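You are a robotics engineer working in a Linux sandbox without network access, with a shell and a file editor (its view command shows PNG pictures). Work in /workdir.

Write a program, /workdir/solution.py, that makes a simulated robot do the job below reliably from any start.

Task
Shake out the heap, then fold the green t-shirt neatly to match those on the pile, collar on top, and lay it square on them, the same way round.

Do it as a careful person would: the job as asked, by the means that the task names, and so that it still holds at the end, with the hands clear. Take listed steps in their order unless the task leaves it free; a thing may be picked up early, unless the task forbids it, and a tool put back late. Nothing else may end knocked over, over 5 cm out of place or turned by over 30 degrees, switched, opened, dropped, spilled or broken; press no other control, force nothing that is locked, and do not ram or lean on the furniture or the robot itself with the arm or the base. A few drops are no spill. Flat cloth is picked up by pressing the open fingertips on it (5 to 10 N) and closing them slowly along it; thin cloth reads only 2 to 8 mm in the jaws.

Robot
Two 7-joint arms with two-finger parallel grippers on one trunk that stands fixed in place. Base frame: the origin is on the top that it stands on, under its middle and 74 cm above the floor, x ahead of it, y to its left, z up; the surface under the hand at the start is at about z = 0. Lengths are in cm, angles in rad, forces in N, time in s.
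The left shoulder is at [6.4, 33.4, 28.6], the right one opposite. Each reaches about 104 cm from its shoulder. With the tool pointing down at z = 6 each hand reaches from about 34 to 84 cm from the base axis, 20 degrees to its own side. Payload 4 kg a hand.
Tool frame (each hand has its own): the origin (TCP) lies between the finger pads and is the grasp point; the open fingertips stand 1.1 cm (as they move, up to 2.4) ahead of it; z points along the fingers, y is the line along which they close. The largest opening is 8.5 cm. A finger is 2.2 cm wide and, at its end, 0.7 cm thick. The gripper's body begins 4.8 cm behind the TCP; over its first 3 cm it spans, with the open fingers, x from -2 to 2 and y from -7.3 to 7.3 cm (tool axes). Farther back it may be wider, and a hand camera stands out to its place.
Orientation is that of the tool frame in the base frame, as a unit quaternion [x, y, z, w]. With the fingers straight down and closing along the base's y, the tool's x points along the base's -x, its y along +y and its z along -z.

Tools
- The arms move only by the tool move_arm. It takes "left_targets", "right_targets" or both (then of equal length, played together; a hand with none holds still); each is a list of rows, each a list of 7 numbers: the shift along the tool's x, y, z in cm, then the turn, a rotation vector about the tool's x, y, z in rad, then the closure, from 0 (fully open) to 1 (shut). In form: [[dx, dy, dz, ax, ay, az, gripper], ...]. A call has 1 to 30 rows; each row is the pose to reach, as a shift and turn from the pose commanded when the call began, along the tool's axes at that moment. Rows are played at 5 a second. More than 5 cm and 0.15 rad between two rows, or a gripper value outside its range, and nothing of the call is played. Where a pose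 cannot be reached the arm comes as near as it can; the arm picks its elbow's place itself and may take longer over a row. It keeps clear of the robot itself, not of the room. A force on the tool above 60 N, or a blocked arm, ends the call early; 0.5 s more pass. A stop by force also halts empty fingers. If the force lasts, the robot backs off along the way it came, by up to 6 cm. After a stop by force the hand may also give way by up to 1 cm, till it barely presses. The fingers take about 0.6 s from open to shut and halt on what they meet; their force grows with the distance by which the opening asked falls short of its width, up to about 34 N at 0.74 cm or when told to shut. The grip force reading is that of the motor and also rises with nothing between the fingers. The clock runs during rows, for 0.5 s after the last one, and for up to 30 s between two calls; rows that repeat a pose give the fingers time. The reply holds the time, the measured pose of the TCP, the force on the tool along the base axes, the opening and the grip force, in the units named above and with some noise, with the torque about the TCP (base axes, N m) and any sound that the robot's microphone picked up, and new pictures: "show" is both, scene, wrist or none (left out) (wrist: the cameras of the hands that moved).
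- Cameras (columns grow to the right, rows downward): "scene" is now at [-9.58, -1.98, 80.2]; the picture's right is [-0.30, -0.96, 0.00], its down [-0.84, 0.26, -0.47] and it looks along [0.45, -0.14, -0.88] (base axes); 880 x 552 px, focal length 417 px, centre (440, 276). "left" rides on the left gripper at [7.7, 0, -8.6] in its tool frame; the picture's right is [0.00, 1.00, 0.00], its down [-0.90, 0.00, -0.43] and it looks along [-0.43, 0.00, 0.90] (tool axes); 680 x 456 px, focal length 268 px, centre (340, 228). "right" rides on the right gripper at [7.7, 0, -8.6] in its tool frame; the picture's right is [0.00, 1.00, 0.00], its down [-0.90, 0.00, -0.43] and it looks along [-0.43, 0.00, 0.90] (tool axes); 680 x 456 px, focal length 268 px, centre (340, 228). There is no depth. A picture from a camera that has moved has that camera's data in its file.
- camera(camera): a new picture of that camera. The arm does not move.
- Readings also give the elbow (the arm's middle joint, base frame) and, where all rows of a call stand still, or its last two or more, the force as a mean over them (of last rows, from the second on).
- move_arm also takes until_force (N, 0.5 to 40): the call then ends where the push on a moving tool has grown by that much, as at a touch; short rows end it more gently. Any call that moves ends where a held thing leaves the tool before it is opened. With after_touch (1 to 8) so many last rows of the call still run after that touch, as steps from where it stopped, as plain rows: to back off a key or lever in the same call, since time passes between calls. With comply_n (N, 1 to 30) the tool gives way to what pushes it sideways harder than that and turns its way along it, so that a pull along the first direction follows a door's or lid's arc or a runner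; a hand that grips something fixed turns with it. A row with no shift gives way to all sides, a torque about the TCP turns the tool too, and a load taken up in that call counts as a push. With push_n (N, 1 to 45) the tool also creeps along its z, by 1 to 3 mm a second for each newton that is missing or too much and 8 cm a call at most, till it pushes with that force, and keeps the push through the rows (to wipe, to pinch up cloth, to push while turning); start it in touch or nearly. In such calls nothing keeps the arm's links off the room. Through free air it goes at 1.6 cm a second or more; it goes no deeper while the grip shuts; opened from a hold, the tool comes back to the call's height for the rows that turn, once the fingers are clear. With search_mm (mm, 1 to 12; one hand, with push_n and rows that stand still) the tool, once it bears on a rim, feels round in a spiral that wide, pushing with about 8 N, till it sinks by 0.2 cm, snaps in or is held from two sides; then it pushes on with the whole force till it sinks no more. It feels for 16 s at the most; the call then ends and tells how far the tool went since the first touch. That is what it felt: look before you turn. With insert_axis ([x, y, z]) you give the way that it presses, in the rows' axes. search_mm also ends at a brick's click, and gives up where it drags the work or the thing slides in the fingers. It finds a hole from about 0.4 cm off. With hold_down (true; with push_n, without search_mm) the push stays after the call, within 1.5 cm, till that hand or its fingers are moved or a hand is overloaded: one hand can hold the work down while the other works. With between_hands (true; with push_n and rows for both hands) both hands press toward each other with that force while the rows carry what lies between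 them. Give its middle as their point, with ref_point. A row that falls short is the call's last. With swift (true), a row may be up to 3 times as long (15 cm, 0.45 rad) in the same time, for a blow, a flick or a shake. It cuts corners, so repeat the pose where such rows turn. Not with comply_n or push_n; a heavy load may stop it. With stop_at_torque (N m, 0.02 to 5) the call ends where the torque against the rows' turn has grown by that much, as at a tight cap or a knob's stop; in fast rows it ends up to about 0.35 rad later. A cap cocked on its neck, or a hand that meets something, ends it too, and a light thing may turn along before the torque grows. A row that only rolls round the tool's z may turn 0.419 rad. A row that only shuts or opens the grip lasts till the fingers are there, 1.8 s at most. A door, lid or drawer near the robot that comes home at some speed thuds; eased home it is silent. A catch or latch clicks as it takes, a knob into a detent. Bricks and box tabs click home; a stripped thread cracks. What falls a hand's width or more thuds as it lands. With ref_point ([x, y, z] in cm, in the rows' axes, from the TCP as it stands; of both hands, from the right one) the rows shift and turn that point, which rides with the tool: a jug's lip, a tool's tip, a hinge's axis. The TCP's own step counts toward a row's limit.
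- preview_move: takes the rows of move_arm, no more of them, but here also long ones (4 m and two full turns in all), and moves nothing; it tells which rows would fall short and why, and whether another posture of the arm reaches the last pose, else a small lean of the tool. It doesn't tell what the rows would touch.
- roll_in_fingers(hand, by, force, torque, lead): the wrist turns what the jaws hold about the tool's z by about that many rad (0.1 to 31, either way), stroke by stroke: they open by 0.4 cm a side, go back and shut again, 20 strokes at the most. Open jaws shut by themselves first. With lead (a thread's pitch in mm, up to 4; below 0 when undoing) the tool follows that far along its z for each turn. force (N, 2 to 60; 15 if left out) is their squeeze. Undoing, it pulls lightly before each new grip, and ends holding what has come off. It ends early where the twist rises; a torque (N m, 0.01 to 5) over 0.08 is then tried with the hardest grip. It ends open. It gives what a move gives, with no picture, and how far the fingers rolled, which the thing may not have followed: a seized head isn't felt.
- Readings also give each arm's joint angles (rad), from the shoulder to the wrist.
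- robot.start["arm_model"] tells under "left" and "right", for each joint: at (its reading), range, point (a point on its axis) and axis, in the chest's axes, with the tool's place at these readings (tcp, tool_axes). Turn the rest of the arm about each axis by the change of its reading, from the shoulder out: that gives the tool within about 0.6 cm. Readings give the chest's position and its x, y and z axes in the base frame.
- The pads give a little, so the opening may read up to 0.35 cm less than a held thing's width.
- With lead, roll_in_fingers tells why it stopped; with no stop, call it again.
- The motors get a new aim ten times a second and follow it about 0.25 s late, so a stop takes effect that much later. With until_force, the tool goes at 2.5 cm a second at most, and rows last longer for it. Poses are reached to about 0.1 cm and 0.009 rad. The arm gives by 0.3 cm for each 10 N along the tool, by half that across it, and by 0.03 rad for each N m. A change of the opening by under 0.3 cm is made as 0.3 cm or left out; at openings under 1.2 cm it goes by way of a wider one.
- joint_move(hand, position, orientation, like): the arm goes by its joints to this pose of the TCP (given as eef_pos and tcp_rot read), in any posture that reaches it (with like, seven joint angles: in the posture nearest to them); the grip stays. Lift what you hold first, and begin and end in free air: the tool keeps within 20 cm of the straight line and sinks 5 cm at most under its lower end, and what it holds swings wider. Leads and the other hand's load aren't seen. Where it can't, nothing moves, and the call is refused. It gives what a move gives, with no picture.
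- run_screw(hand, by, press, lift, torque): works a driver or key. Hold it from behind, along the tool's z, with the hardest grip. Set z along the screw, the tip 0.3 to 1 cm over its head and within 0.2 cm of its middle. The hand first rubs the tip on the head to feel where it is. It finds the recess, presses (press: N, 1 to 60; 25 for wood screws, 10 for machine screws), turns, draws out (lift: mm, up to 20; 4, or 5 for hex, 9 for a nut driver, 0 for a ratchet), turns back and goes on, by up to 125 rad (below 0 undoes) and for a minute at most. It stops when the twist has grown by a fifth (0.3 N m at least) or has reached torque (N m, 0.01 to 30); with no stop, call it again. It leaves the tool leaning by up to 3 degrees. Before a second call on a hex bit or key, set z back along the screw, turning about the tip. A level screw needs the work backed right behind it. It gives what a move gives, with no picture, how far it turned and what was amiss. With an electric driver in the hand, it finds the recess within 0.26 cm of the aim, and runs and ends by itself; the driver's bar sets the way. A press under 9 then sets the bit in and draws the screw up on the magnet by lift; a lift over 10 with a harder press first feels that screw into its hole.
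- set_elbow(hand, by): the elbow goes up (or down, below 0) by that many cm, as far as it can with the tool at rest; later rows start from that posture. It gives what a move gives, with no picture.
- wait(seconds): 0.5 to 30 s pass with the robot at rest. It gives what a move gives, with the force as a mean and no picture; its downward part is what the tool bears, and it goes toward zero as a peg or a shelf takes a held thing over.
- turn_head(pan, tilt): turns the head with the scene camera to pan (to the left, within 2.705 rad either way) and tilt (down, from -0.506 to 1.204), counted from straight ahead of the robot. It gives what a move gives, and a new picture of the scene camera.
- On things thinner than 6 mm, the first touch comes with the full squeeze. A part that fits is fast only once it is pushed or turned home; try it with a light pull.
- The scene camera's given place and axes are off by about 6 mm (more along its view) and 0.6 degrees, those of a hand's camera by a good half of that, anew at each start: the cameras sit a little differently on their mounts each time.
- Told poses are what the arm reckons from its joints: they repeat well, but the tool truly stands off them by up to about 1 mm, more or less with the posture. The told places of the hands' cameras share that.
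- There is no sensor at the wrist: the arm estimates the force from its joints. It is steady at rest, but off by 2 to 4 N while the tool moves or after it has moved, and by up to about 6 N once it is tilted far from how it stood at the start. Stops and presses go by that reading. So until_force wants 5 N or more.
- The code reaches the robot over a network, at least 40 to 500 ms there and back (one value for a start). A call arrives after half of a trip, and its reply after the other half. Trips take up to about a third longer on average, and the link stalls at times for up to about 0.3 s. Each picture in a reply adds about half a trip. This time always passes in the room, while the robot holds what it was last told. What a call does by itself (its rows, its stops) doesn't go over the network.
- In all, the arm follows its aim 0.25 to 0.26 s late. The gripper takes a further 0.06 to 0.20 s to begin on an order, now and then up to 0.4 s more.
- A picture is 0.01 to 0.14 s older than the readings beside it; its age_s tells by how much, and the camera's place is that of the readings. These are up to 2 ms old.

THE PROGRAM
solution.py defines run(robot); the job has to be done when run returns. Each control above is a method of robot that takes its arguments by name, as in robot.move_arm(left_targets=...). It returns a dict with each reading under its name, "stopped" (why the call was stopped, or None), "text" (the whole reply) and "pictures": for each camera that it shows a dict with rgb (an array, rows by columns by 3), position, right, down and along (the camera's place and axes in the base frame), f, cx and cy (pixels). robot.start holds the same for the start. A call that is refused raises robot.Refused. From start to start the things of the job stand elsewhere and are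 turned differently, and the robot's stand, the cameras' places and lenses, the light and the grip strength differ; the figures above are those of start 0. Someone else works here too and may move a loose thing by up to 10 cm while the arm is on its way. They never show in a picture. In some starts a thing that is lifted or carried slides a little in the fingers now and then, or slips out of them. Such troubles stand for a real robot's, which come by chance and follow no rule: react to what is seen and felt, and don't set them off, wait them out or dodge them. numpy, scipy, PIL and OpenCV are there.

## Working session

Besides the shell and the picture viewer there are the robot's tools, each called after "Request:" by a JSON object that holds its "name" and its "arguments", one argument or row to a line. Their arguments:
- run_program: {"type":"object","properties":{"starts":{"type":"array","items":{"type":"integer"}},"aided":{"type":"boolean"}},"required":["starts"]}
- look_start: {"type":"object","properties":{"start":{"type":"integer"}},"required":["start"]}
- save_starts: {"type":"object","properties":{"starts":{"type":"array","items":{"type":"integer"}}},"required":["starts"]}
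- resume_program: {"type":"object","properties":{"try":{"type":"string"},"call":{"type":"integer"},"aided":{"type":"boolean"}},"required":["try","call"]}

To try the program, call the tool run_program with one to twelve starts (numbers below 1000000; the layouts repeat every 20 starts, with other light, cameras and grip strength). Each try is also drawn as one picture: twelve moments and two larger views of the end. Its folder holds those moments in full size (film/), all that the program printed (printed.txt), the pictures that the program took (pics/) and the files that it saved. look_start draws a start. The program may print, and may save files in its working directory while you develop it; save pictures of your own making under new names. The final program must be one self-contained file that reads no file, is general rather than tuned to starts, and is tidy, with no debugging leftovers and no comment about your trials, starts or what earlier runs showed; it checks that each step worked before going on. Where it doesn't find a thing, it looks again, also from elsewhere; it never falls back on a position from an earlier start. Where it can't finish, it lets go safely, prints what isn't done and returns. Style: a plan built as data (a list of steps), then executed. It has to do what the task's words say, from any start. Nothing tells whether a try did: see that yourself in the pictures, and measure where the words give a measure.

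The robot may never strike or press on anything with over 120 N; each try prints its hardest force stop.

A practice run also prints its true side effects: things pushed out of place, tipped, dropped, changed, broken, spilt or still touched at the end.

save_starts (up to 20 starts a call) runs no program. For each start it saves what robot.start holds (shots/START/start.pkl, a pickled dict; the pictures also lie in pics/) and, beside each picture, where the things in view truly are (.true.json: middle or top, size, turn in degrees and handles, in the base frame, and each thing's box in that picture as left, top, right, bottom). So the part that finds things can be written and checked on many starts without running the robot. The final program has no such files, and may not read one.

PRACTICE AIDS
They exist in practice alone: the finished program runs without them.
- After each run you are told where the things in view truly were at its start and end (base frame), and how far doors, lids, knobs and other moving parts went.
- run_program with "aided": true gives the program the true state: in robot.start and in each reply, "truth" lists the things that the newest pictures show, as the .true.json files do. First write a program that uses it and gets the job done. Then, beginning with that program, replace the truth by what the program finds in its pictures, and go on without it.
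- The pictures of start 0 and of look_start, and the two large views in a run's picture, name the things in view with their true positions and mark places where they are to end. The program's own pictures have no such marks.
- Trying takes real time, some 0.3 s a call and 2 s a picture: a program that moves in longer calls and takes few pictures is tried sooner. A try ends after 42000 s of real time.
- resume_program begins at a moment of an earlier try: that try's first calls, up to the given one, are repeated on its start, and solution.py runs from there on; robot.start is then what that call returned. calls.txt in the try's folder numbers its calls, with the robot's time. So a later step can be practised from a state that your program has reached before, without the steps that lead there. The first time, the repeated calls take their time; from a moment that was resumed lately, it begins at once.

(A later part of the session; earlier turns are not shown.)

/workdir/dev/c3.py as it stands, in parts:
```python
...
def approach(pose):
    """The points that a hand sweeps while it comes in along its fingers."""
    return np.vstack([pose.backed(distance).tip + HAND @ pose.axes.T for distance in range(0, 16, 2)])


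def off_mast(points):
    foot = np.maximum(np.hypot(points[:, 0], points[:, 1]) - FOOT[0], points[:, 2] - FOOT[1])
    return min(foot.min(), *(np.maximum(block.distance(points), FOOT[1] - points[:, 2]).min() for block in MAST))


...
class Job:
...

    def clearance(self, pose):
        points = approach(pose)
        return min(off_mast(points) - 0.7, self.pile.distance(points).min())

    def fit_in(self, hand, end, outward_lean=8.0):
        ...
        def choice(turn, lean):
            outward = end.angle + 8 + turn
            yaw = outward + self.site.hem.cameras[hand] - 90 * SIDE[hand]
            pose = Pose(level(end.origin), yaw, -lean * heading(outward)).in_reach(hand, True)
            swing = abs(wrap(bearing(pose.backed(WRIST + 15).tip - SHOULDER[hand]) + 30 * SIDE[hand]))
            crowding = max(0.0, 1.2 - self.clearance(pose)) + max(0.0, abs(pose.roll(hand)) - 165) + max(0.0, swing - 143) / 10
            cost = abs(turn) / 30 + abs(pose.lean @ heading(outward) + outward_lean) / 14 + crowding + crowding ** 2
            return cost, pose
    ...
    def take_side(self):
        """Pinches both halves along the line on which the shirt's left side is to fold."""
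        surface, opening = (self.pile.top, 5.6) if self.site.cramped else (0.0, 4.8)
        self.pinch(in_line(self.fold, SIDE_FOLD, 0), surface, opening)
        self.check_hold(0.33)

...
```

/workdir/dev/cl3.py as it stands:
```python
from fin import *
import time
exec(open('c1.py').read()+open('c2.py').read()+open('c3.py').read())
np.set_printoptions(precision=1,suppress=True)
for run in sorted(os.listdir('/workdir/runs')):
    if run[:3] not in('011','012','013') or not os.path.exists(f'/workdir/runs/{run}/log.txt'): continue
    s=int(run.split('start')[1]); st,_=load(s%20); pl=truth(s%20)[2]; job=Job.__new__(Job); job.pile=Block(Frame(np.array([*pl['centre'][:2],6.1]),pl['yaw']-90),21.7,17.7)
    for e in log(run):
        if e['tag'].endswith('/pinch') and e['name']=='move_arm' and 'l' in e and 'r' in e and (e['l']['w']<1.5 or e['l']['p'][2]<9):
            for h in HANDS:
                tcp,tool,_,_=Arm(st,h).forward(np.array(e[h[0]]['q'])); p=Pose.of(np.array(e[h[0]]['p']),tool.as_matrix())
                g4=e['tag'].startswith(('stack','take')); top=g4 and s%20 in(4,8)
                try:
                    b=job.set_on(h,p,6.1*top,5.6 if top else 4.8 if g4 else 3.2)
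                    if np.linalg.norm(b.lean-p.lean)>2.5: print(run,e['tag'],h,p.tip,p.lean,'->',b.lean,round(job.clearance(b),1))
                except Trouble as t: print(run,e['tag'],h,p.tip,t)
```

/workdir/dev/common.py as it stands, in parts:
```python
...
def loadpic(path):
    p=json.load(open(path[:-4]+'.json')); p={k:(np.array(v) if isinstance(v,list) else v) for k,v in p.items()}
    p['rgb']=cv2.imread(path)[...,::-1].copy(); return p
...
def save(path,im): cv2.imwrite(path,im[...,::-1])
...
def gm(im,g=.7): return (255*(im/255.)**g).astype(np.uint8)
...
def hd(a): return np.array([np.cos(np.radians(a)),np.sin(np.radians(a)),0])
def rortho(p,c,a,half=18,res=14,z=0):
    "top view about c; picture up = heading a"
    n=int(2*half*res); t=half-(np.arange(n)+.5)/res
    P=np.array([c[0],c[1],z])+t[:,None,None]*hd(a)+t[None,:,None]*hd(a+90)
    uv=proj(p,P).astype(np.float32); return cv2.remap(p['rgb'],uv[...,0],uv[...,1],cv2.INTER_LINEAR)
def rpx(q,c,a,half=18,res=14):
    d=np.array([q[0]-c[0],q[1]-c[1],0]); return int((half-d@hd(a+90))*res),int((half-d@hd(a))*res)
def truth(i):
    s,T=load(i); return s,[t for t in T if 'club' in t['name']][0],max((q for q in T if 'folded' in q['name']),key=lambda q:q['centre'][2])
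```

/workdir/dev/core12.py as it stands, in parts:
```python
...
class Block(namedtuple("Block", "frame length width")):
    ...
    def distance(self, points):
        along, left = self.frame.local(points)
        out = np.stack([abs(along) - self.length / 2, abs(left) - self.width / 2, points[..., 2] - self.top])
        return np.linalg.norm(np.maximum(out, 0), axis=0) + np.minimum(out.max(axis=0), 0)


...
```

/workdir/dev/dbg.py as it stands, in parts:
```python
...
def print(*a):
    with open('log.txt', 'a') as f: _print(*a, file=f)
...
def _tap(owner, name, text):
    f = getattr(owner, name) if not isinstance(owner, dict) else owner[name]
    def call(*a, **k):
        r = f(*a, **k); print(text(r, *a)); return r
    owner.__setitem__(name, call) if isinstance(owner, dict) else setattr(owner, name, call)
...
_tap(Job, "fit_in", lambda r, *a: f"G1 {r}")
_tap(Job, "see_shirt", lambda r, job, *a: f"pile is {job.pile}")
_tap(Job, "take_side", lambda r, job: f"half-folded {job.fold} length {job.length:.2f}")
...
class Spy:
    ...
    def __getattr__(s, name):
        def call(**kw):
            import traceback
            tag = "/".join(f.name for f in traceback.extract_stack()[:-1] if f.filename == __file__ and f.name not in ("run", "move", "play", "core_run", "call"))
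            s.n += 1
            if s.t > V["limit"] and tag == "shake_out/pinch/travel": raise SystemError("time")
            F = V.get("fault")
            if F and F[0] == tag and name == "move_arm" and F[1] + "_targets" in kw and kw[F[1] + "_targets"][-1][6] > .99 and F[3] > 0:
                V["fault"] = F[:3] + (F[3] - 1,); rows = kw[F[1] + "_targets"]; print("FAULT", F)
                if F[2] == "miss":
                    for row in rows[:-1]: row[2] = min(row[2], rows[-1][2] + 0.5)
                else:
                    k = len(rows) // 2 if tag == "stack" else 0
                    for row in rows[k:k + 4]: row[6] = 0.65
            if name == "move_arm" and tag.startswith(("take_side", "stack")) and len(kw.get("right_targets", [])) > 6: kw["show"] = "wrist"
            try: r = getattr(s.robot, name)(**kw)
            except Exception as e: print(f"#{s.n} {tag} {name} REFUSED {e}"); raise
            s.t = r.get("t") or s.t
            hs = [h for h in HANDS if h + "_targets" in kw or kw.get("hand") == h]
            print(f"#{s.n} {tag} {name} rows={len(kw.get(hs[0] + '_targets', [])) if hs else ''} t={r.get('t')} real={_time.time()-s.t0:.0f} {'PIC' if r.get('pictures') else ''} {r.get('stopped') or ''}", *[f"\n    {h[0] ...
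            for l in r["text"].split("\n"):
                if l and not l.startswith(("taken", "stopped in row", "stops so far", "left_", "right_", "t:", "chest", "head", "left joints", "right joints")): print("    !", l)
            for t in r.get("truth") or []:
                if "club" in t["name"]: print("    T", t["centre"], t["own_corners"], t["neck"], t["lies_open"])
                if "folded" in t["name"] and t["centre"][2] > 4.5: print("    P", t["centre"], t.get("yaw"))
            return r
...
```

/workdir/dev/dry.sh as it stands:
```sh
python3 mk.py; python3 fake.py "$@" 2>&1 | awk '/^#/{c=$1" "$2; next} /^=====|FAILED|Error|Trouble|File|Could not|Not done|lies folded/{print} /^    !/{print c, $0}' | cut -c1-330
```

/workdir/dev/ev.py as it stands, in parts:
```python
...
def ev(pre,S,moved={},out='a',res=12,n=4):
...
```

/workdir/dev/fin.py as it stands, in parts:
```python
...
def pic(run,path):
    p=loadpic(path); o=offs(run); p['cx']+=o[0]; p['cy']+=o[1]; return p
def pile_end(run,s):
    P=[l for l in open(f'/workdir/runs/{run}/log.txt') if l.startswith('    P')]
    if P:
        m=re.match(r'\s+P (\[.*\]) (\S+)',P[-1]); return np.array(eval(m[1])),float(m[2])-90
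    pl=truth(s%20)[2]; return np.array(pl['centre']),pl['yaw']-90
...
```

View /workdir/pics/b.png

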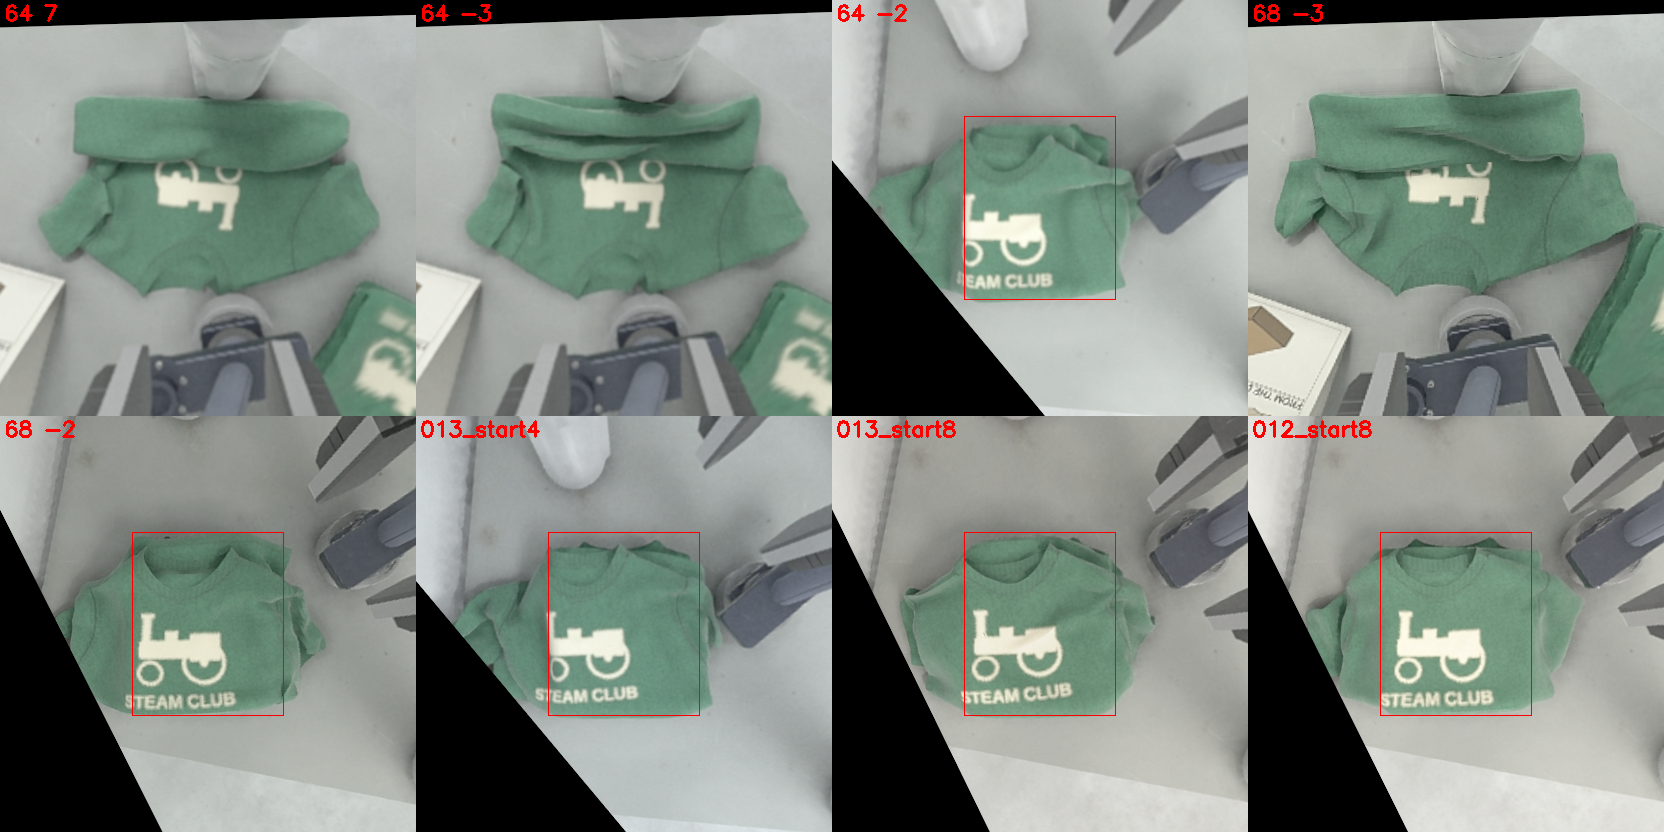

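```bash
cd /workdir/runs; ls 016_start68/film; tail -14 016_start68/calls.txt | paste -sd';'; for r in 011_start44 013_start4 013_start8 012_start8 012_start4; do echo == $r; grep -A2 '^#[0-9]* \(take_side/pinch\|stack/pinch\|stack\|stack/lay\|stack/release\) move_arm' $r/log.txt | grep -o '^#[0-9]* [a-z_/]*\|w=[0-9.]* g=[0-9.]*\|F=\[[^]]*\]' | paste -sd' ' | sed 's/#/\n#/g'; done
```

```text
00_0s.png
01_22s.png
02_35s.png
03_51s.png
04_65s.png
05_84s.png
06_99s.png
07_119s.png
08_140s.png
09_173s.png
10_195s.png
11_225s.png
56 183.1 s joint_move;57 183.1 s camera;58 187.5 s joint_move;59 194.9 s joint_move;60 195.9 s move_arm;61 199.8 s move_arm;62 203.6 s move_arm;63 206.0 s move_arm;64 209.2 s move_arm;65 211.3 s move_arm;66 212.5 s move_arm;67 220.5 s joint_move;68 224.5 s joint_move;69 224.5 s camera
== 011_start44

#61 stack/pinch F=[0.5, 0.5, 1.2] w=4.83 g=0.1 F=[0.1, 0.3, 0.8] w=4.81 g=0.0 
#62 stack/pinch F=[-0.8, -1.7, 0.5] w=0.43 g=25.2 F=[0.7, 0.8, 1.2] w=0.65 g=10.1 
#63 stack F=[1.1, -1.9, 0.8] w=0.43 g=24.6 F=[0.1, 0.0, 0.6] w=0.65 g=10.5 
#64 stack F=[-0.8, -1.6, 1.4] w=0.41 g=24.3 F=[-0.4, 1.2, 0.2] w=0.65 g=9.9 
#65 stack/release F=[0.1, -1.9, 0.7] w=0.41 g=24.6 F=[1.6, -0.2, 1.9] w=0.65 g=10.0 
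#66 stack/release F=[0.8, -2.4, 1.2] w=3.51 g=0.0 F=[0.4, 0.7, 1.4] w=3.56 g=0.1
== 013_start4

#61 take_side/pinch F=[-0.2, 0.8, 0.5] w=5.59 g=0.0 F=[-0.6, 0.5, -1.2] w=5.64 g=0.2 
#62 take_side/pinch F=[0.2, 0.0, -1.9] w=0.57 g=4.6 F=[1.4, 0.9, -1.4] w=0.47 g=17.7 
#63 stack F=[0.7, 0.0, -1.2] w=0.57 g=4.8 F=[0.0, -1.8, -1.4] w=0.47 g=17.5 
#64 stack F=[-0.7, 1.8, -0.9] w=0.57 g=4.7 F=[-0.3, -0.3, -1.0] w=0.47 g=17.1 
#65 stack/lay F=[1.6, -0.8, 0.9] w=0.6 g=5.0 F=[0.5, -0.7, -0.8] w=0.47 g=17.3 
#66 stack/lay F=[-0.2, -1.3, -1.0] w=3.48 g=0.0 F=[1.0, -0.3, -1.6] w=3.48 g=0.1
== 013_start8

#61 take_side/pinch F=[0.7, -0.7, 1.6] w=5.65 g=0.0 F=[-1.3, -0.9, 0.1] w=5.65 g=0.0 
#62 take_side/pinch F=[1.9, -0.3, -0.5] w=0.6 g=9.5 F=[0.0, 0.3, 0.4] w=0.8 g=22.8 
#63 stack F=[0.6, -0.5, 0.2] w=0.6 g=9.1 F=[-0.2, 0.9, -1.1] w=0.8 g=22.2 
#64 stack F=[-1.0, -0.5, 2.1] w=0.6 g=8.9 F=[0.6, -0.6, -0.7] w=0.8 g=21.4 
#65 stack/lay F=[1.9, -1.8, 3.6] w=0.53 g=22.9 F=[0.9, 0.0, 2.7] w=0.75 g=21.5 
#66 stack/lay F=[0.3, 0.1, -0.5] w=3.52 g=0.1 F=[-0.5, 0.1, -0.8] w=3.48 g=0.3
== 012_start8

#62 stack/pinch F=[1.2, 0.2, 1.8] w=4.75 g=0.0 F=[-0.9, 0.2, 0.9] w=4.75 g=0.1 
#63 stack/pinch F=[-0.2, 0.1, -1.5] w=0.55 g=3.6 F=[0.1, 0.0, -0.1] w=0.55 g=14.0 
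#64 stack F=[1.9, -0.2, 1.9] w=4.85 g=0.0 F=[-0.9, -1.2, 1.1] w=4.8 g=0.0 
#65 stack/pinch F=[-0.1, -1.0, -1.9] w=0.68 g=6.6 F=[-0.9, 0.7, 0.6] w=0.85 g=22.9 
#66 stack F=[1.0, -0.4, 0.3] w=0.68 g=6.7 F=[0.4, -0.5, 0.0] w=0.8 g=23.1 
#67 stack F=[-0.1, 0.0, 1.9] w=0.68 g=6.9 F=[0.4, -2.0, -0.9] w=0.8 g=21.5 
#68 stack/release F=[1.8, -1.2, 2.4] w=0.68 g=6.2 F=[2.5, -1.3, 4.3] w=0.75 g=21.7 
#69 stack/release F=[1.3, 0.0, 0.5] w=3.48 g=0.0 F=[-0.1, -0.4, 0.3] w=3.55 g=0.1
== 012_start4

#61 stack/pinch F=[-0.3, 0.5, 0.7] w=4.81 g=0.2 F=[-0.1, 0.8, 1.1] w=4.81 g=0.1 
#62 stack/pinch F=[1.5, 0.2, -0.9] w=0.65 g=11.2 F=[-0.4, -0.5, -1.2] w=0.44 g=26.9 
#63 stack F=[0.5, 0.8, 0.3] w=4.84 g=0.0 F=[-0.2, -1.0, -0.7] w=4.84 g=0.0 
#64 stack/pinch F=[-0.2, -0.4, -1.2] w=0.75 g=14.2 F=[-0.5, -0.7, -1.9] w=0.68 g=23.1 
#65 stack F=[-0.2, -0.5, -1.0] w=0.73 g=14.2 F=[0.5, -1.9, -0.8] w=0.68 g=23.2 
#66 stack F=[0.0, 1.3, -1.1] w=0.73 g=13.7 F=[-1.1, 1.5, 0.8] w=0.68 g=23.0 
#67 stack/release F=[0.1, -0.5, -0.3] w=0.73 g=13.9 F=[1.2, 0.8, 1.4] w=0.68 g=23.3 
#68 stack/release F=[0.4, 1.1, -1.1] w=3.51 g=0.0 F=[0.5, 0.5, -0.7] w=3.48 g=0.0
```

```bash
cd /workdir/dev; for f in c1 c2 c3 c4; do cp $f.py ${f}_016.py; done; python3 - <<'EOF'
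s=open('c3.py').read()
def rep(a,b):
    global s
    assert s.count(a)==1,a
    s=s.replace(a,b)
rep('''    def clearance(self, pose):
        points = approach(pose)
        return min(off_mast(points) - 0.7, self.pile.distance(points).min())
''','''    def clearance(self, pose, mast_margin=-0.5):
        points = approach(pose)
        return min(off_mast(points) - mast_margin, self.pile.distance(points).min())
''')
rep("1.2 - self.clearance(pose))","1.2 - self.clearance(pose, 0.7))")
rep("(self.pile.top, 5.6)",'(self.pile.top - V["deep"], V["open"])')
open('c3.py','w').write(s)
d=open('dbg.py').read()
d=d.replace('''kw["show"] = "wrist"''','''kw["show"] = "both"''')
d=d.replace('''_tap(Job, "see_shirt"''','''_tap(Job, "set_on", lambda r, job, *a: f"set_on {r} {job.clearance(r):.1f}")\n_tap(Job, "see_shirt"''')
open('dbg.py','w').write(d)
EOF
cat > r2.py <<'EOF'

V = dict(limit=1e9, deep=0.0, open=5.6)
core_run = run
def run(robot):
    import traceback
    np.set_printoptions(precision=2, suppress=True, legacy="1.25")
    if int(robot.start["pictures"]["scene"]["rgb"].astype(int).sum()) % 2: V.update(deep=0.2, open=4.8)
    print("variant", V)
    try:
        core_run(Spy(robot))
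    except Exception:
        print("FAILED", traceback.format_exc())
EOF
python3 cl3.py; bash dry.sh 4 8 0 | grep -v 'gap 1\.[0-9]\|gap 2\.0' | paste -sd' '
```

```text
012_start4 halve/pinch right [8.3 7.3 3. ] [-0.1  0.2  0. ] -> [-11.5   4.1   0. ] 0.1
013_start8 halve/pinch right [9.  7.3 3.1] [0.5 0.7 0. ] -> [-7.1  3.1  0. ] 0.1
013_start9 halve/pinch right [ 35.8 -19.4   6. ] the pile or the mast leaves no room for the right hand
===== 4 The shirt lies folded on the pile. ===== 8 The shirt lies folded on the pile. ===== 0 The shirt lies folded on the pile.
```

Request:
{"name": "run_program", "arguments": {
  "starts": [24,28,104,108,124,128,144,148,164,168],
  "aided": true
}}

```text
start 24: the program ran to its end; ended at 268 s after 70 calls; force stops 0; side effects: none; picture: runs/017_start24/film.png
truly, at the start (base frame, cm): green club t-shirt middle [0.6, 15.9, 3.4], its own corners (two of the hem, then the upper outer ends) [[7.7, 19.5, 0.1], [1.5, 15.9, 0.1], [-7.5, 23.3, 0.1], [8.4, 10.8, 0.1]], the middle of its top edge [-8.4, 14.9, 0.8], 20% lying open; folded green t-shirt middle [16.3, -9.3, 5.2], turned 140.0 degrees; folded green t-shirt middle [15.7, -10.5, 3.1], turned 142.0 degrees; folded green t-shirt middle [16.3, -10.3, 1.0], turned 139.0 degrees
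truly, at the end (base frame, cm): green club t-shirt middle [16.4, -8.6, 7.6], its own corners (two of the hem, then the upper outer ends) [[10.4, -15.3, 6.4], [5.1, -8.8, 6.5], [19.1, -7.2, 7.4], [12.9, -8.7, 6.3]], the middle of its top edge [9.0, -16.1, 7.0], 29% lying open; folded green t-shirt middle [16.2, -9.3, 5.2], turned 140.0 degrees; folded green t-shirt middle [15.7, -10.5, 3.1], turned 142.0 degrees; folded green t-shirt middle [16.3, -10.3, 1.0], turned 139.0 degrees

start 28: the program ran to its end; ended at 230 s after 72 calls; force stops 0; side effects: none; picture: runs/017_start28/film.png
truly, at the start (base frame, cm): green club t-shirt middle [-0.8, 15.7, 3.4], its own corners (two of the hem, then the upper outer ends) [[5.2, 21.0, 0.1], [0.1, 15.9, 0.1], [-10.4, 20.9, 0.1], [8.1, 12.7, 0.1]], the middle of its top edge [-9.3, 12.5, 0.8], 20% lying open; folded green t-shirt middle [22.3, -3.0, 5.2], turned 146.0 degrees; folded green t-shirt middle [21.8, -4.2, 3.1], turned 147.0 degrees; folded green t-shirt middle [22.6, -4.1, 1.0], turned 144.0 degrees
truly, at the end (base frame, cm): green club t-shirt middle [24.9, -1.6, 7.9], its own corners (two of the hem, then the upper outer ends) [[20.2, -1.2, 6.9], [26.6, -5.1, 7.8], [24.8, -5.5, 8.6], [18.3, -3.4, 6.3]], the middle of its top edge [16.0, -10.7, 6.4], 29% lying open; folded green t-shirt middle [22.3, -3.0, 5.2], turned 146.0 degrees; folded green t-shirt middle [21.8, -4.2, 3.1], turned 147.0 degrees; folded green t-shirt middle [22.6, -4.1, 1.0], turned 144.0 degrees

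start 104: the program ran to its end; ended at 230 s after 72 calls; force stops 0; side effects: none; picture: runs/017_start104/film.png
truly, at the start (base frame, cm): green club t-shirt middle [0.6, 15.9, 3.4], its own corners (two of the hem, then the upper outer ends) [[7.7, 19.5, 0.1], [1.5, 15.9, 0.1], [-7.5, 23.3, 0.1], [8.4, 10.8, 0.1]], the middle of its top edge [-8.4, 14.9, 0.8], 20% lying open; folded green t-shirt middle [16.3, -9.3, 5.2], turned 140.0 degrees; folded green t-shirt middle [15.7, -10.5, 3.1], turned 142.0 degrees; folded green t-shirt middle [16.3, -10.3, 1.0], turned 139.0 degrees
truly, at the end (base frame, cm): green club t-shirt middle [16.7, -8.3, 7.5], its own corners (two of the hem, then the upper outer ends) [[11.8, -16.0, 6.4], [12.4, -10.6, 6.6], [3.9, -9.9, 6.8], [13.2, -4.3, 6.3]], the middle of its top edge [11.9, -18.3, 6.5], 30% lying open; folded green t-shirt middle [16.4, -9.4, 5.2], turned 140.0 degrees; folded green t-shirt middle [15.7, -10.5, 3.1], turned 142.0 degrees; folded green t-shirt middle [16.3, -10.3, 1.0], turned 139.0 degrees

start 108: the program ran to its end; ended at 253 s after 71 calls; force stops 0; side effects: none; picture: runs/017_start108/film.png
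truly, at the start (base frame, cm): green club t-shirt middle [-0.8, 15.7, 3.4], its own corners (two of the hem, then the upper outer ends) [[5.2, 21.0, 0.1], [0.1, 15.9, 0.1], [-10.4, 20.9, 0.1], [8.1, 12.7, 0.1]], the middle of its top edge [-9.3, 12.5, 0.8], 20% lying open; folded green t-shirt middle [22.3, -3.0, 5.2], turned 146.0 degrees; folded green t-shirt middle [21.8, -4.2, 3.1], turned 147.0 degrees; folded green t-shirt middle [22.6, -4.1, 1.0], turned 144.0 degrees
truly, at the end (base frame, cm): green club t-shirt middle [22.6, -2.2, 7.5], its own corners (two of the hem, then the upper outer ends) [[15.8, -7.5, 6.4], [14.4, -10.6, 6.4], [19.5, -3.7, 7.8], [19.7, -0.2, 7.1]], the middle of its top edge [19.4, -12.2, 7.8], 28% lying open; folded green t-shirt middle [23.1, -3.8, 5.2], turned 145.0 degrees; folded green t-shirt middle [22.3, -4.7, 3.1], turned 147.0 degrees; folded green t-shirt middle [23.0, -4.5, 1.0], turned 144.0 degrees

start 124: the program ran to its end; ended at 249 s after 70 calls; force stops 0; side effects: none; picture: runs/017_start124/film.png
truly, at the start (base frame, cm): green club t-shirt middle [0.6, 15.9, 3.4], its own corners (two of the hem, then the upper outer ends) [[7.7, 19.5, 0.1], [1.5, 15.9, 0.1], [-7.5, 23.3, 0.1], [8.4, 10.8, 0.1]], the middle of its top edge [-8.4, 14.9, 0.8], 20% lying open; folded green t-shirt middle [16.3, -9.3, 5.2], turned 141.0 degrees; folded green t-shirt middle [15.7, -10.5, 3.1], turned 142.0 degrees; folded green t-shirt middle [16.3, -10.3, 1.0], turned 139.0 degrees
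truly, at the end (base frame, cm): green club t-shirt middle [16.9, -8.8, 7.8], its own corners (two of the hem, then the upper outer ends) [[11.0, -16.6, 6.4], [7.7, -12.6, 6.4], [20.0, -10.3, 8.7], [15.1, -10.7, 6.3]], the middle of its top edge [10.4, -14.5, 7.4], 28% lying open; folded green t-shirt middle [16.3, -9.3, 5.2], turned 141.0 degrees; folded green t-shirt middle [15.7, -10.5, 3.1], turned 142.0 degrees; folded green t-shirt middle [16.3, -10.2, 1.0], turned 139.0 degrees

start 128: the program ran to its end; ended at 229 s after 70 calls; force stops 0; side effects: none; picture: runs/017_start128/film.png
truly, at the start (base frame, cm): green club t-shirt middle [-0.8, 15.7, 3.4], its own corners (two of the hem, then the upper outer ends) [[5.2, 21.0, 0.1], [0.1, 15.9, 0.1], [-10.4, 20.9, 0.1], [8.1, 12.7, 0.1]], the middle of its top edge [-9.3, 12.5, 0.8], 20% lying open; folded green t-shirt middle [22.3, -3.0, 5.2], turned 146.0 degrees; folded green t-shirt middle [21.8, -4.2, 3.1], turned 147.0 degrees; folded green t-shirt middle [22.6, -4.1, 1.0], turned 144.0 degrees
truly, at the end (base frame, cm): green club t-shirt middle [22.2, -2.6, 7.3], its own corners (two of the hem, then the upper outer ends) [[17.0, -10.8, 6.4], [16.3, -9.9, 7.4], [24.5, -5.3, 8.1], [20.2, -0.8, 6.5]], the middle of its top edge [15.3, -10.0, 8.1], 27% lying open; folded green t-shirt middle [24.9, -5.8, 5.2], turned 145.0 degrees; folded green t-shirt middle [24.3, -6.8, 3.1], turned 146.0 degrees; folded green t-shirt middle [25.0, -6.6, 1.0], turned 143.0 degrees

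start 144: the program ran to its end; ended at 247 s after 70 calls; force stops 0; side effects: none; picture: runs/017_start144/film.png
truly, at the start (base frame, cm): green club t-shirt middle [0.6, 15.9, 3.4], its own corners (two of the hem, then the upper outer ends) [[7.7, 19.5, 0.1], [1.5, 15.9, 0.1], [-7.5, 23.3, 0.1], [8.4, 10.8, 0.1]], the middle of its top edge [-8.4, 14.9, 0.8], 20% lying open; folded green t-shirt middle [16.3, -9.3, 5.2], turned 140.0 degrees; folded green t-shirt middle [15.7, -10.5, 3.1], turned 142.0 degrees; folded green t-shirt middle [16.3, -10.3, 1.0], turned 139.0 degrees
truly, at the end (base frame, cm): green club t-shirt middle [16.1, -9.5, 7.5], its own corners (two of the hem, then the upper outer ends) [[9.5, -16.7, 6.4], [4.3, -12.0, 6.3], [16.1, -10.9, 7.9], [12.1, -8.1, 6.3]], the middle of its top edge [9.6, -17.1, 7.6], 29% lying open; folded green t-shirt middle [16.3, -9.4, 5.2], turned 140.0 degrees; folded green t-shirt middle [15.8, -10.6, 3.1], turned 141.0 degrees; folded green t-shirt middle [16.3, -10.2, 1.0], turned 139.0 degrees

start 148: the program ran to its end; ended at 249 s after 70 calls; force stops 0; side effects: none; picture: runs/017_start148/film.png
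truly, at the start (base frame, cm): green club t-shirt middle [-0.8, 15.7, 3.4], its own corners (two of the hem, then the upper outer ends) [[5.2, 21.0, 0.1], [0.1, 15.9, 0.1], [-10.4, 20.9, 0.1], [8.1, 12.7, 0.1]], the middle of its top edge [-9.3, 12.5, 0.8], 20% lying open; folded green t-shirt middle [22.3, -3.0, 5.2], turned 146.0 degrees; folded green t-shirt middle [21.8, -4.2, 3.1], turned 147.0 degrees; folded green t-shirt middle [22.6, -4.1, 1.0], turned 144.0 degrees
truly, at the end (base frame, cm): green club t-shirt middle [22.6, -2.7, 7.5], its own corners (two of the hem, then the upper outer ends) [[15.7, -9.5, 6.4], [10.1, -5.0, 6.0], [22.0, -2.7, 8.5], [18.7, -0.6, 6.6]], the middle of its top edge [17.9, -11.4, 7.4], 28% lying open; folded green t-shirt middle [23.0, -3.0, 5.2], turned 151.0 degrees; folded green t-shirt middle [22.3, -4.1, 3.1], turned 151.0 degrees; folded green t-shirt middle [23.2, -4.0, 1.0], turned 148.0 degrees

start 164: the program ran to its end; ended at 237 s after 70 calls; force stops 0; side effects: none; picture: runs/017_start164/film.png
truly, at the start (base frame, cm): green club t-shirt middle [0.6, 15.9, 3.4], its own corners (two of the hem, then the upper outer ends) [[7.7, 19.5, 0.1], [1.5, 15.9, 0.1], [-7.5, 23.3, 0.1], [8.4, 10.8, 0.1]], the middle of its top edge [-8.4, 14.9, 0.8], 20% lying open; folded green t-shirt middle [16.3, -9.3, 5.2], turned 140.0 degrees; folded green t-shirt middle [15.7, -10.5, 3.1], turned 142.0 degrees; folded green t-shirt middle [16.3, -10.3, 1.0], turned 139.0 degrees
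truly, at the end (base frame, cm): green club t-shirt middle [18.9, -7.2, 8.2], its own corners (two of the hem, then the upper outer ends) [[12.1, -5.5, 6.4], [18.8, -9.9, 7.9], [17.3, -14.4, 6.9], [14.5, -5.4, 6.9]], the middle of its top edge [12.1, -16.9, 6.5], 24% lying open; folded green t-shirt middle [16.6, -9.8, 5.2], turned 138.0 degrees; folded green t-shirt middle [15.8, -10.7, 3.1], turned 140.0 degrees; folded green t-shirt middle [16.3, -10.2, 1.0], turned 139.0 degrees

start 168: the program ran to its end; ended at 236 s after 70 calls; force stops 0; side effects: none; picture: runs/017_start168/film.png
truly, at the start (base frame, cm): green club t-shirt middle [-0.8, 15.7, 3.4], its own corners (two of the hem, then the upper outer ends) [[5.2, 21.0, 0.1], [0.1, 15.9, 0.1], [-10.5, 20.9, 0.1], [8.1, 12.7, 0.1]], the middle of its top edge [-9.3, 12.5, 0.8], 20% lying open; folded green t-shirt middle [22.3, -3.0, 5.2], turned 146.0 degrees; folded green t-shirt middle [21.8, -4.2, 3.1], turned 147.0 degrees; folded green t-shirt middle [22.6, -4.1, 1.0], turned 144.0 degrees
truly, at the end (base frame, cm): green club t-shirt middle [23.1, -2.1, 7.5], its own corners (two of the hem, then the upper outer ends) [[19.3, -10.5, 6.4], [14.2, -8.6, 7.1], [23.7, -4.9, 7.5], [20.8, -1.2, 6.6]], the middle of its top edge [17.1, -10.6, 7.0], 29% lying open; folded green t-shirt middle [22.3, -3.0, 5.2], turned 146.0 degrees; folded green t-shirt middle [21.8, -4.2, 3.1], turned 147.0 degrees; folded green t-shirt middle [22.6, -4.1, 1.0], turned 144.0 degrees
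```

```bash
cd /workdir/dev; rm -f ../pics/*.png; for s in 24 28 104 108 124 128 144 148 164 168; do r=017_start$s; echo "== $s $(head -1 ../runs/$r/log.txt | cut -c30-)"; awk '/^#/{c=$1" "$2} /^    P/{if($0!=l && c!~/feel|find/)printf "%s%s; ", c,$0; l=$0}' ../runs/$r/log.txt | tr -s ' '; echo; grep 'Could not' ../runs/$r/log.txt; grep -A2 '^#[0-9]* \(take_side/pinch move_arm rows=10\|stack move_arm\)' ../runs/$r/log.txt | grep -o 'w=[0-9.]* g=[0-9.]*' | head -4 | paste -sd' '; done; python3 - <<'EOF'
from ev import *
S=[24,104,124,144,164,28,108,128,148,168]
mv={s:(*pile_end(f'017_start{s}',s)[0][:2],pile_end(f'017_start{s}',s)[1]+90) for s in S}
ev('017',S,mv,res=10,n=5)
EOF
```

```text
== 24 0, 'deep': 0.0, 'open': 5.6}
#66 stack/lay P [16.2, -9.3, 5.2] 140.0; 
w=0.75 g=30.1 w=0.72 g=33.0 w=0.72 g=29.2 w=0.72 g=32.2
== 28 0, 'deep': 0.0, 'open': 5.6}
#64 take_side/pinch P [22.3, -3.0, 5.2] 145.0; #65 stack P [22.3, -3.0, 5.2] 146.0; 
Could not fold it in half: an arm fell short of its goal.
w=0.47 g=27.3 w=0.39 g=42.4 w=0.47 g=27.2 w=0.39 g=41.0
== 104 0, 'deep': 0.2, 'open': 4.8}
#64 take_side/pinch P [16.4, -9.4, 5.2] 140.0; 
Could not fold it in half: an arm fell short of its goal.
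Could not get it square on the pile: the shirt does not lie square on the pile.
w=0.48 g=25.5 w=0.76 g=5.3 w=0.48 g=25.9 w=0.71 g=4.4
== 108 0, 'deep': 0.0, 'open': 5.6}
#63 take_side/pinch P [23.1, -3.8, 5.2] 145.0; 
w=0.43 g=25.8 w=0.64 g=11.2 w=0.43 g=26.4 w=0.64 g=12.0
== 124 0, 'deep': 0.0, 'open': 5.6}
#62 take_side/pinch P [16.3, -9.3, 5.2] 141.0; 
w=0.49 g=36.5 w=0.73 g=16.4 w=0.49 g=36.9 w=0.73 g=16.6
== 128 0, 'deep': 0.2, 'open': 4.8}
#62 take_side/pinch P [24.9, -5.8, 5.2] 145.0; 
Could not get it square on the pile: the shirt does not lie square on the pile.
w=0.43 g=23.9 w=0.48 g=23.9 w=0.43 g=23.6 w=0.48 g=23.8
== 144 0, 'deep': 0.2, 'open': 4.8}

w=0.63 g=10.4 w=0.69 g=25.1 w=0.6 g=9.7 w=0.69 g=25.7
== 148 0, 'deep': 0.2, 'open': 4.8}
#62 take_side/pinch P [23.0, -3.0, 5.2] 151.0; 
w=0.52 g=3.7 w=0.67 g=15.2 w=0.52 g=4.0 w=0.67 g=15.3
== 164 0, 'deep': 0.2, 'open': 4.8}
#62 take_side/pinch P [16.3, -9.3, 5.2] 141.0; #63 stack P [16.6, -9.8, 5.2] 138.0; 
Could not get it square on the pile: the shirt does not lie square on the pile.
w=0.44 g=13.0 w=0.44 g=20.8 w=0.44 g=13.0 w=0.44 g=20.8
== 168 0, 'deep': 0.0, 'open': 5.6}

w=0.44 g=24.0 w=0.68 g=20.0 w=0.44 g=24.2 w=0.68 g=20.1
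24 size 21.9x20.0 fold -0.7(max+0.0) collar -0.3(max-0.2) L +0.6(max+1.3) R +0.5(max+0.7) print aside -1.4 turn +2
104 size 21.4x20.1 fold -0.5(max-0.2) collar -1.1(max-0.5) L +1.2(max+3.3) R -0.0(max+1.2) print aside -3.1 turn +4
124 size 22.4x19.3 fold -0.7(max-0.4) collar +0.3(max+0.3) L -0.4(max+0.1) R +0.8(max+1.2) print aside -0.8 turn -3
144 size 22.6x19.3 fold -0.9(max-0.8) collar +0.6(max+0.7) L +0.3(max+0.7) R +0.1(max+0.3) print aside -1.0 turn -0
164 size 22.9x18.8 fold +1.1(max+3.5) collar -1.1(max-0.9) L +0.4(max+0.7) R -0.5(max-0.0) print aside -1.1 turn +14
28 size 21.9x19.9 fold -0.4(max+1.4) collar -0.6(max-0.1) L +0.4(max+0.6) R +0.6(max+0.7) print aside -0.1 turn -2
108 size 23.5x19.9 fold +0.3(max+1.0) collar +0.2(max+0.4) L +1.8(max+2.2) R -0.9(max-0.6) print aside -0.9 turn +6
128 size 22.7x20.4 fold +0.1(max+0.4) collar -0.3(max-0.0) L +2.5(max+3.3) R -1.0(max-0.7) print aside +3.8 turn -1
148 size 22.9x19.4 fold -1.0(max-0.8) collar +0.9(max+1.1) L +0.6(max+1.3) R -0.1(max+0.5) print aside -1.3 turn -4
168 size 22.0x19.4 fold -0.2(max+0.5) collar -0.8(max-0.7) L -0.1(max+0.2) R +0.5(max+0.7) print aside -0.2 turn +2
saved
```

View /workdir/pics/a.png

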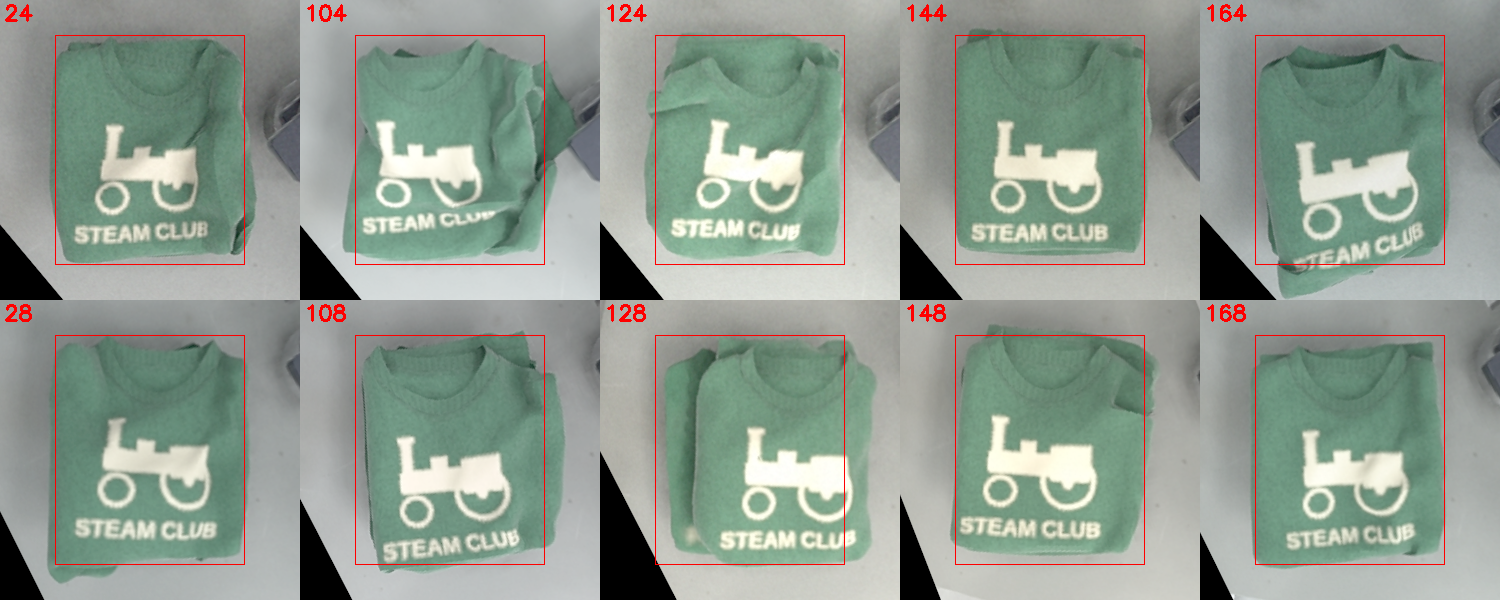

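```bash
cd /workdir/runs; for s in 28 104; do grep -B8 'Could not fold' 017_start$s/log.txt | grep -v '    [TP] ' | cut -c1-200; done; for s in 128 148 108; do grep -A3 '^#[0-9]* take_side/pinch move_arm' 017_start$s/log.txt | grep -v '    [TP] '| cut -c1-150; grep '^set_on' 017_start$s/log.txt | tail -2 | cut -c1-150;  grep '^pile felt' 017_start$s/log.txt; done
```

```text
#45 halve/see_shirt/look/look_down/travel joint_move REFUSED it found no way there; nothing moved
#46 halve/see_shirt/look/look_down/travel move_arm rows=12 t=130.1 real=2624   
    r p=[14.42, 22.0, 25.85] F=[0.7, -1.2, 0.9] w=3.51 g=0.0 q=[1.39, 0.62, -0.05, 1.14, 0.03, 1.36, -1.46]
    ! right hand out of reach, approached as far as the arm can: row 2 (row 2: the arm would meet the other arm; short by 1.5 cm and 0.105 rad)
Could not fold it in half: an arm fell short of its goal.
#45 halve/see_shirt/look/look_down/travel joint_move REFUSED it found no way there; nothing moved
#46 halve/see_shirt/look/look_down/travel move_arm rows=12 t=126.2 real=2403   
    r p=[14.15, 22.08, 25.6] F=[-0.5, 0.3, -0.5] w=3.49 g=0.2 q=[1.39, 0.62, -0.07, 1.14, 0.04, 1.36, -1.49]
    ! right hand out of reach, approached as far as the arm can: row 2 (row 2: the arm would meet the other arm; short by 1.8 cm and 0.122 rad)
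Could not fold it in half: an arm fell short of its goal.
#61 take_side/pinch move_arm rows=2 t=198.3 real=4109   
    l p=[23.94, 10.5, 21.1] F=[-0.8, 0.6, 0.7] w=4.75 g=0.1 q=[0.6, 0.06, -0.09, 2.16, -0.24, 0.91, -1.53] 
    r p=[14.21, -4.31, 21.09] F=[-1.7, 0.0, 3.6] w=4.8 g=0.1 q=[1.35, 0.03, 0.03, 2.18, 0.05, 0.82, -0.37]
--
#62 take_side/pinch move_arm rows=10 t=203.1 real=4670 PIC  
    l p=[22.64, 8.42, 11.31] F=[1.3, 1.9, -1.8] w=0.43 g=23.9 q=[0.71, 0.29, -0.08, 2.33, -0.35, 0.5, -1.47] 
    r p=[15.07, -3.09, 11.28] F=[-1.8, -0.7, 0.0] w=0.48 g=23.9 q=[1.32, 0.28, 0.02, 2.33, 0.08, 0.42, -0.39]
set_on Pose(tip=array([15.23, -2.79,  5.84]), yaw=56.84110462117032, lean=array([3.83, 5.86, 0.  ])) -0.2
set_on Pose(tip=array([22.34,  8.1 ,  5.92]), yaw=56.84110462117032, lean=array([-6.02, -9.21,  0.  ])) -0.2
pile felt 5.91
#61 take_side/pinch move_arm rows=2 t=214.1 real=4493   
    l p=[23.38, 10.69, 21.36] F=[-0.5, 0.7, 2.3] w=4.76 g=0.1 q=[0.47, 0.07, -0.24, 2.15, -0.22, 0.94, -1.48] 
    r p=[12.51, -3.52, 21.45] F=[1.0, 1.8, 0.9] w=4.84 g=0.1 q=[1.39, 0.03, -0.02, 2.17, 0.07, 0.84, -0.54]
--
#62 take_side/pinch move_arm rows=10 t=221.7 real=5049 PIC  
    l p=[21.92, 8.73, 11.6] F=[0.3, -0.2, 0.3] w=0.52 g=3.7 q=[0.58, 0.29, -0.26, 2.32, -0.23, 0.52, -1.53] 
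    r p=[13.56, -2.09, 11.59] F=[0.4, 0.6, -2.3] w=0.67 g=15.2 q=[1.38, 0.28, -0.0, 2.31, 0.15, 0.44, -0.61]
set_on Pose(tip=array([13.65, -1.95,  6.18]), yaw=52.22708015178569, lean=array([4.29, 5.53, 0.  ])) -0.2
set_on Pose(tip=array([21.61,  8.32,  6.26]), yaw=52.22708015178569, lean=array([-6.74, -8.69,  0.  ])) -0.2
pile felt 6.25
#62 take_side/pinch move_arm rows=2 t=217.1 real=3268   
    l p=[23.7, 10.4, 21.25] F=[-0.6, -0.6, 3.5] w=5.63 g=0.0 q=[0.49, 0.08, -0.22, 2.14, -0.22, 0.94, -1.43] 
    r p=[12.02, -3.06, 21.29] F=[-0.4, 0.9, -1.1] w=5.6 g=0.1 q=[1.41, 0.05, -0.02, 2.15, 0.09, 0.84, -0.64]
--
#63 take_side/pinch move_arm rows=10 t=225.2 real=4334 PIC  
    l p=[22.09, 8.49, 11.39] F=[-1.7, -1.2, 1.3] w=0.43 g=25.8 q=[0.59, 0.31, -0.24, 2.31, -0.24, 0.52, -1.46] 
    r p=[13.06, -1.94, 11.43] F=[-1.1, 2.1, -1.6] w=0.64 g=11.2 q=[1.39, 0.29, -0.02, 2.3, 0.16, 0.45, -0.69]
set_on Pose(tip=array([13.27, -1.64,  6.03]), yaw=49.03761160606794, lean=array([4.59, 5.29, 0.  ])) 0.0
set_on Pose(tip=array([21.79,  8.17,  6.11]), yaw=49.03761160606794, lean=array([-7.21, -8.31,  0.  ])) 0.0
pile felt 5.90
```

```bash
cd /workdir/dev; for s in 128 148 108; do echo -n "$s: "; awk '/^#/{c=$1} /^    P/{printf "%s ", c}' ../runs/017_start$s/log.txt | grep -o '#5.*'; done; for s in 24 104 124 144 164 28 108 128 148 168; do echo "$s $(grep '^pile felt' ../runs/017_start$s/log.txt) $(grep '^half-f' ../runs/017_start$s/log.txt | cut -c30-)"; grep -A5 '^#[0-9]* take_side/pinch move_arm rows=2' ../runs/017_start$s/log.txt | grep '^    T' | head -1 | python3 -c "
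import sys,re,numpy as np
from common import *
pl=truth($s%20)[2]; c=np.array(pl['centre']); a=pl['yaw']-90
m=re.match(r'\s+T (\[.*?\]) (\[\[.*\]\]) (\[.*?\]) (.*)',sys.stdin.read()); K=np.array(eval(m[2])+[eval(m[3])])-[*c[:2],0]
print('    hemR hemL slvL slvR neck',np.round(np.c_[K@hd(a),K@hd(a+90),K[:,2]],1).tolist())"; done; python3 - <<'EOF'
from ev import *
ims=[]
for s in (128,148,164,104):
    run=f'017_start{s}'; pl=truth(s%20)[2]; c=np.array(pl['centre']); a=pl['yaw']-90
    im=gm(rortho(pic(run,get(run,'^measure_half/.*look_down',-1)),c,a+180,20,8.5,6.9),.6)
    Q=[rpx(c+x*hd(a)+y*hd(a+90),c,a+180,20,8.5) for x,y in((11.45,9.45),(11.45,-9.45),(-11.45,-9.45),(-11.45,9.45))]
    cv2.polylines(im,[np.array(Q)],True,(255,0,0),1); cv2.putText(im,run,(4,20),0,.7,(255,0,0),2); ims.append(im)
for tag,cam in(('^take_side/pinch:','right'),('^stack:','right')):
  for s in (128,148,164,104):
    ims.append(cv2.resize(gm(loadpic(get(f'017_start{s}',tag,0,cam))['rgb'],.6),(340,228),interpolation=cv2.INTER_AREA))
save('/workdir/pics/b.png',np.vstack([np.hstack(ims[k:k+4]) for k in(0,4,8)])); print('saved')
EOF
```

```text
128: #5 #6 #7 #8 #9 #10 #11 #12 #13 #14 #15 #16 #17 #18 #19 #20 #21 #22 #23 #24 #25 #26 #27 #28 #29 #30 #31 #32 #33 #34 #35 #36 #37 #38 #39 #41 #42 #44 #45 #46 #47 #48 #49 #50 #54 #55 #56 #57 #58 #59 #60 #61 #62 #63 #64 #65 #66 #67 #68 #69 #70 
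148: #5 #6 #7 #8 #9 #10 #11 #12 #13 #14 #15 #16 #17 #18 #19 #20 #21 #22 #23 #24 #25 #26 #27 #28 #29 #30 #31 #32 #33 #34 #35 #36 #37 #39 #41 #42 #44 #45 #46 #47 #48 #49 #50 #54 #55 #56 #57 #58 #59 #60 #61 #62 #63 #64 #65 #66 #67 #68 #69 #70 
108: #5 #6 #7 #8 #9 #10 #11 #12 #13 #14 #15 #16 #17 #18 #19 #20 #21 #22 #23 #24 #25 #26 #27 #28 #29 #30 #31 #32 #33 #35 #36 #37 #38 #39 #40 #42 #43 #45 #46 #47 #48 #49 #50 #51 #55 #56 #57 #58 #59 #60 #61 #62 #63 #64 #65 #66 #67 #68 #69 #70 #71 
24 pile felt 6.36 y([26.79, -3.47,  7.16]), angle=51.991961000867796) length 21.25
    hemR hemL slvL slvR neck [[-1.5, -12.6, 0.2], [-6.3, 5.4, 6.4], [2.2, 12.9, 0.1], [-0.4, -24.9, 0.9], [-8.4, -3.9, 7.6]]
104 pile felt 6.08 y([26.44, -4.78,  6.88]), angle=44.18147345414171) length 19.84
    hemR hemL slvL slvR neck [[-7.9, -15.2, 0.2], [-2.1, 9.8, 3.5], [-6.0, 10.7, 6.5], [1.4, -23.3, 1.9], [-7.7, -5.6, 7.0]]
124 pile felt 6.05 y([27.36, -4.02,  6.85]), angle=53.069262215659776) length 21.44
    hemR hemL slvL slvR neck [[-2.1, -13.0, 0.2], [-8.1, 8.1, 6.4], [2.3, 14.4, 0.7], [-4.1, -22.1, 0.3], [-7.0, -4.6, 7.5]]
144 pile felt 6.28 y([26.7 , -3.22,  7.08]), angle=50.46809828113351) length 21.10
    hemR hemL slvL slvR neck [[-2.6, -14.0, 0.2], [-8.7, 9.7, 7.2], [1.7, 14.3, 0.9], [-2.0, -24.0, 1.3], [-8.6, -4.4, 6.9]]
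164 pile felt 6.21 y([26.13, -4.56,  7.01]), angle=45.24966122923436) length 19.15
    hemR hemL slvL slvR neck [[-2.1, -13.0, 0.2], [-10.0, 8.5, 5.0], [0.6, 15.9, 0.7], [-0.4, -22.8, 1.3], [-6.4, -3.7, 6.9]]
28 pile felt 6.24 y([31.44,  4.67,  7.04]), angle=56.13969477864182) length 21.88
    hemR hemL slvL slvR neck [[-5.3, -10.7, 0.2], [-8.2, 9.5, 4.4], [3.1, 14.3, 1.2], [-3.8, -20.2, 0.1], [-8.9, -2.7, 7.3]]
108 pile felt 5.90 y([30.18,  3.8 ,  6.7 ]), angle=49.03761160606794) length 19.88
    hemR hemL slvL slvR neck [[-4.2, -13.3, 0.1], [-10.1, 9.1, 4.2], [0.0, 13.0, 1.3], [-2.0, -22.9, 1.6], [-8.3, -3.1, 7.8]]
128 pile felt 5.91 y([31.24,  4.91,  6.71]), angle=56.84110462117032) length 21.67
    hemR hemL slvL slvR neck [[-5.5, -13.3, 0.2], [-8.3, 9.6, 4.3], [-0.3, 15.5, 0.7], [3.0, -19.7, 0.8], [-7.4, -2.6, 7.9]]
148 pile felt 6.25 y([30.23,  4.43,  7.05]), angle=52.22708015178569) length 20.62
    hemR hemL slvL slvR neck [[-3.7, -12.6, 0.2], [-6.5, 10.0, 5.0], [3.2, 14.9, 0.3], [4.0, -17.3, 1.8], [-7.4, -2.6, 8.3]]
168 pile felt 6.20 y([31.13,  4.72,  7.  ]), angle=58.102490675940864) length 21.64
    hemR hemL slvL slvR neck [[-8.4, -14.6, 0.2], [-8.3, 9.7, 5.7], [1.0, 15.4, 1.0], [-1.6, -21.2, 0.7], [-7.7, -3.2, 7.0]]
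saved
```

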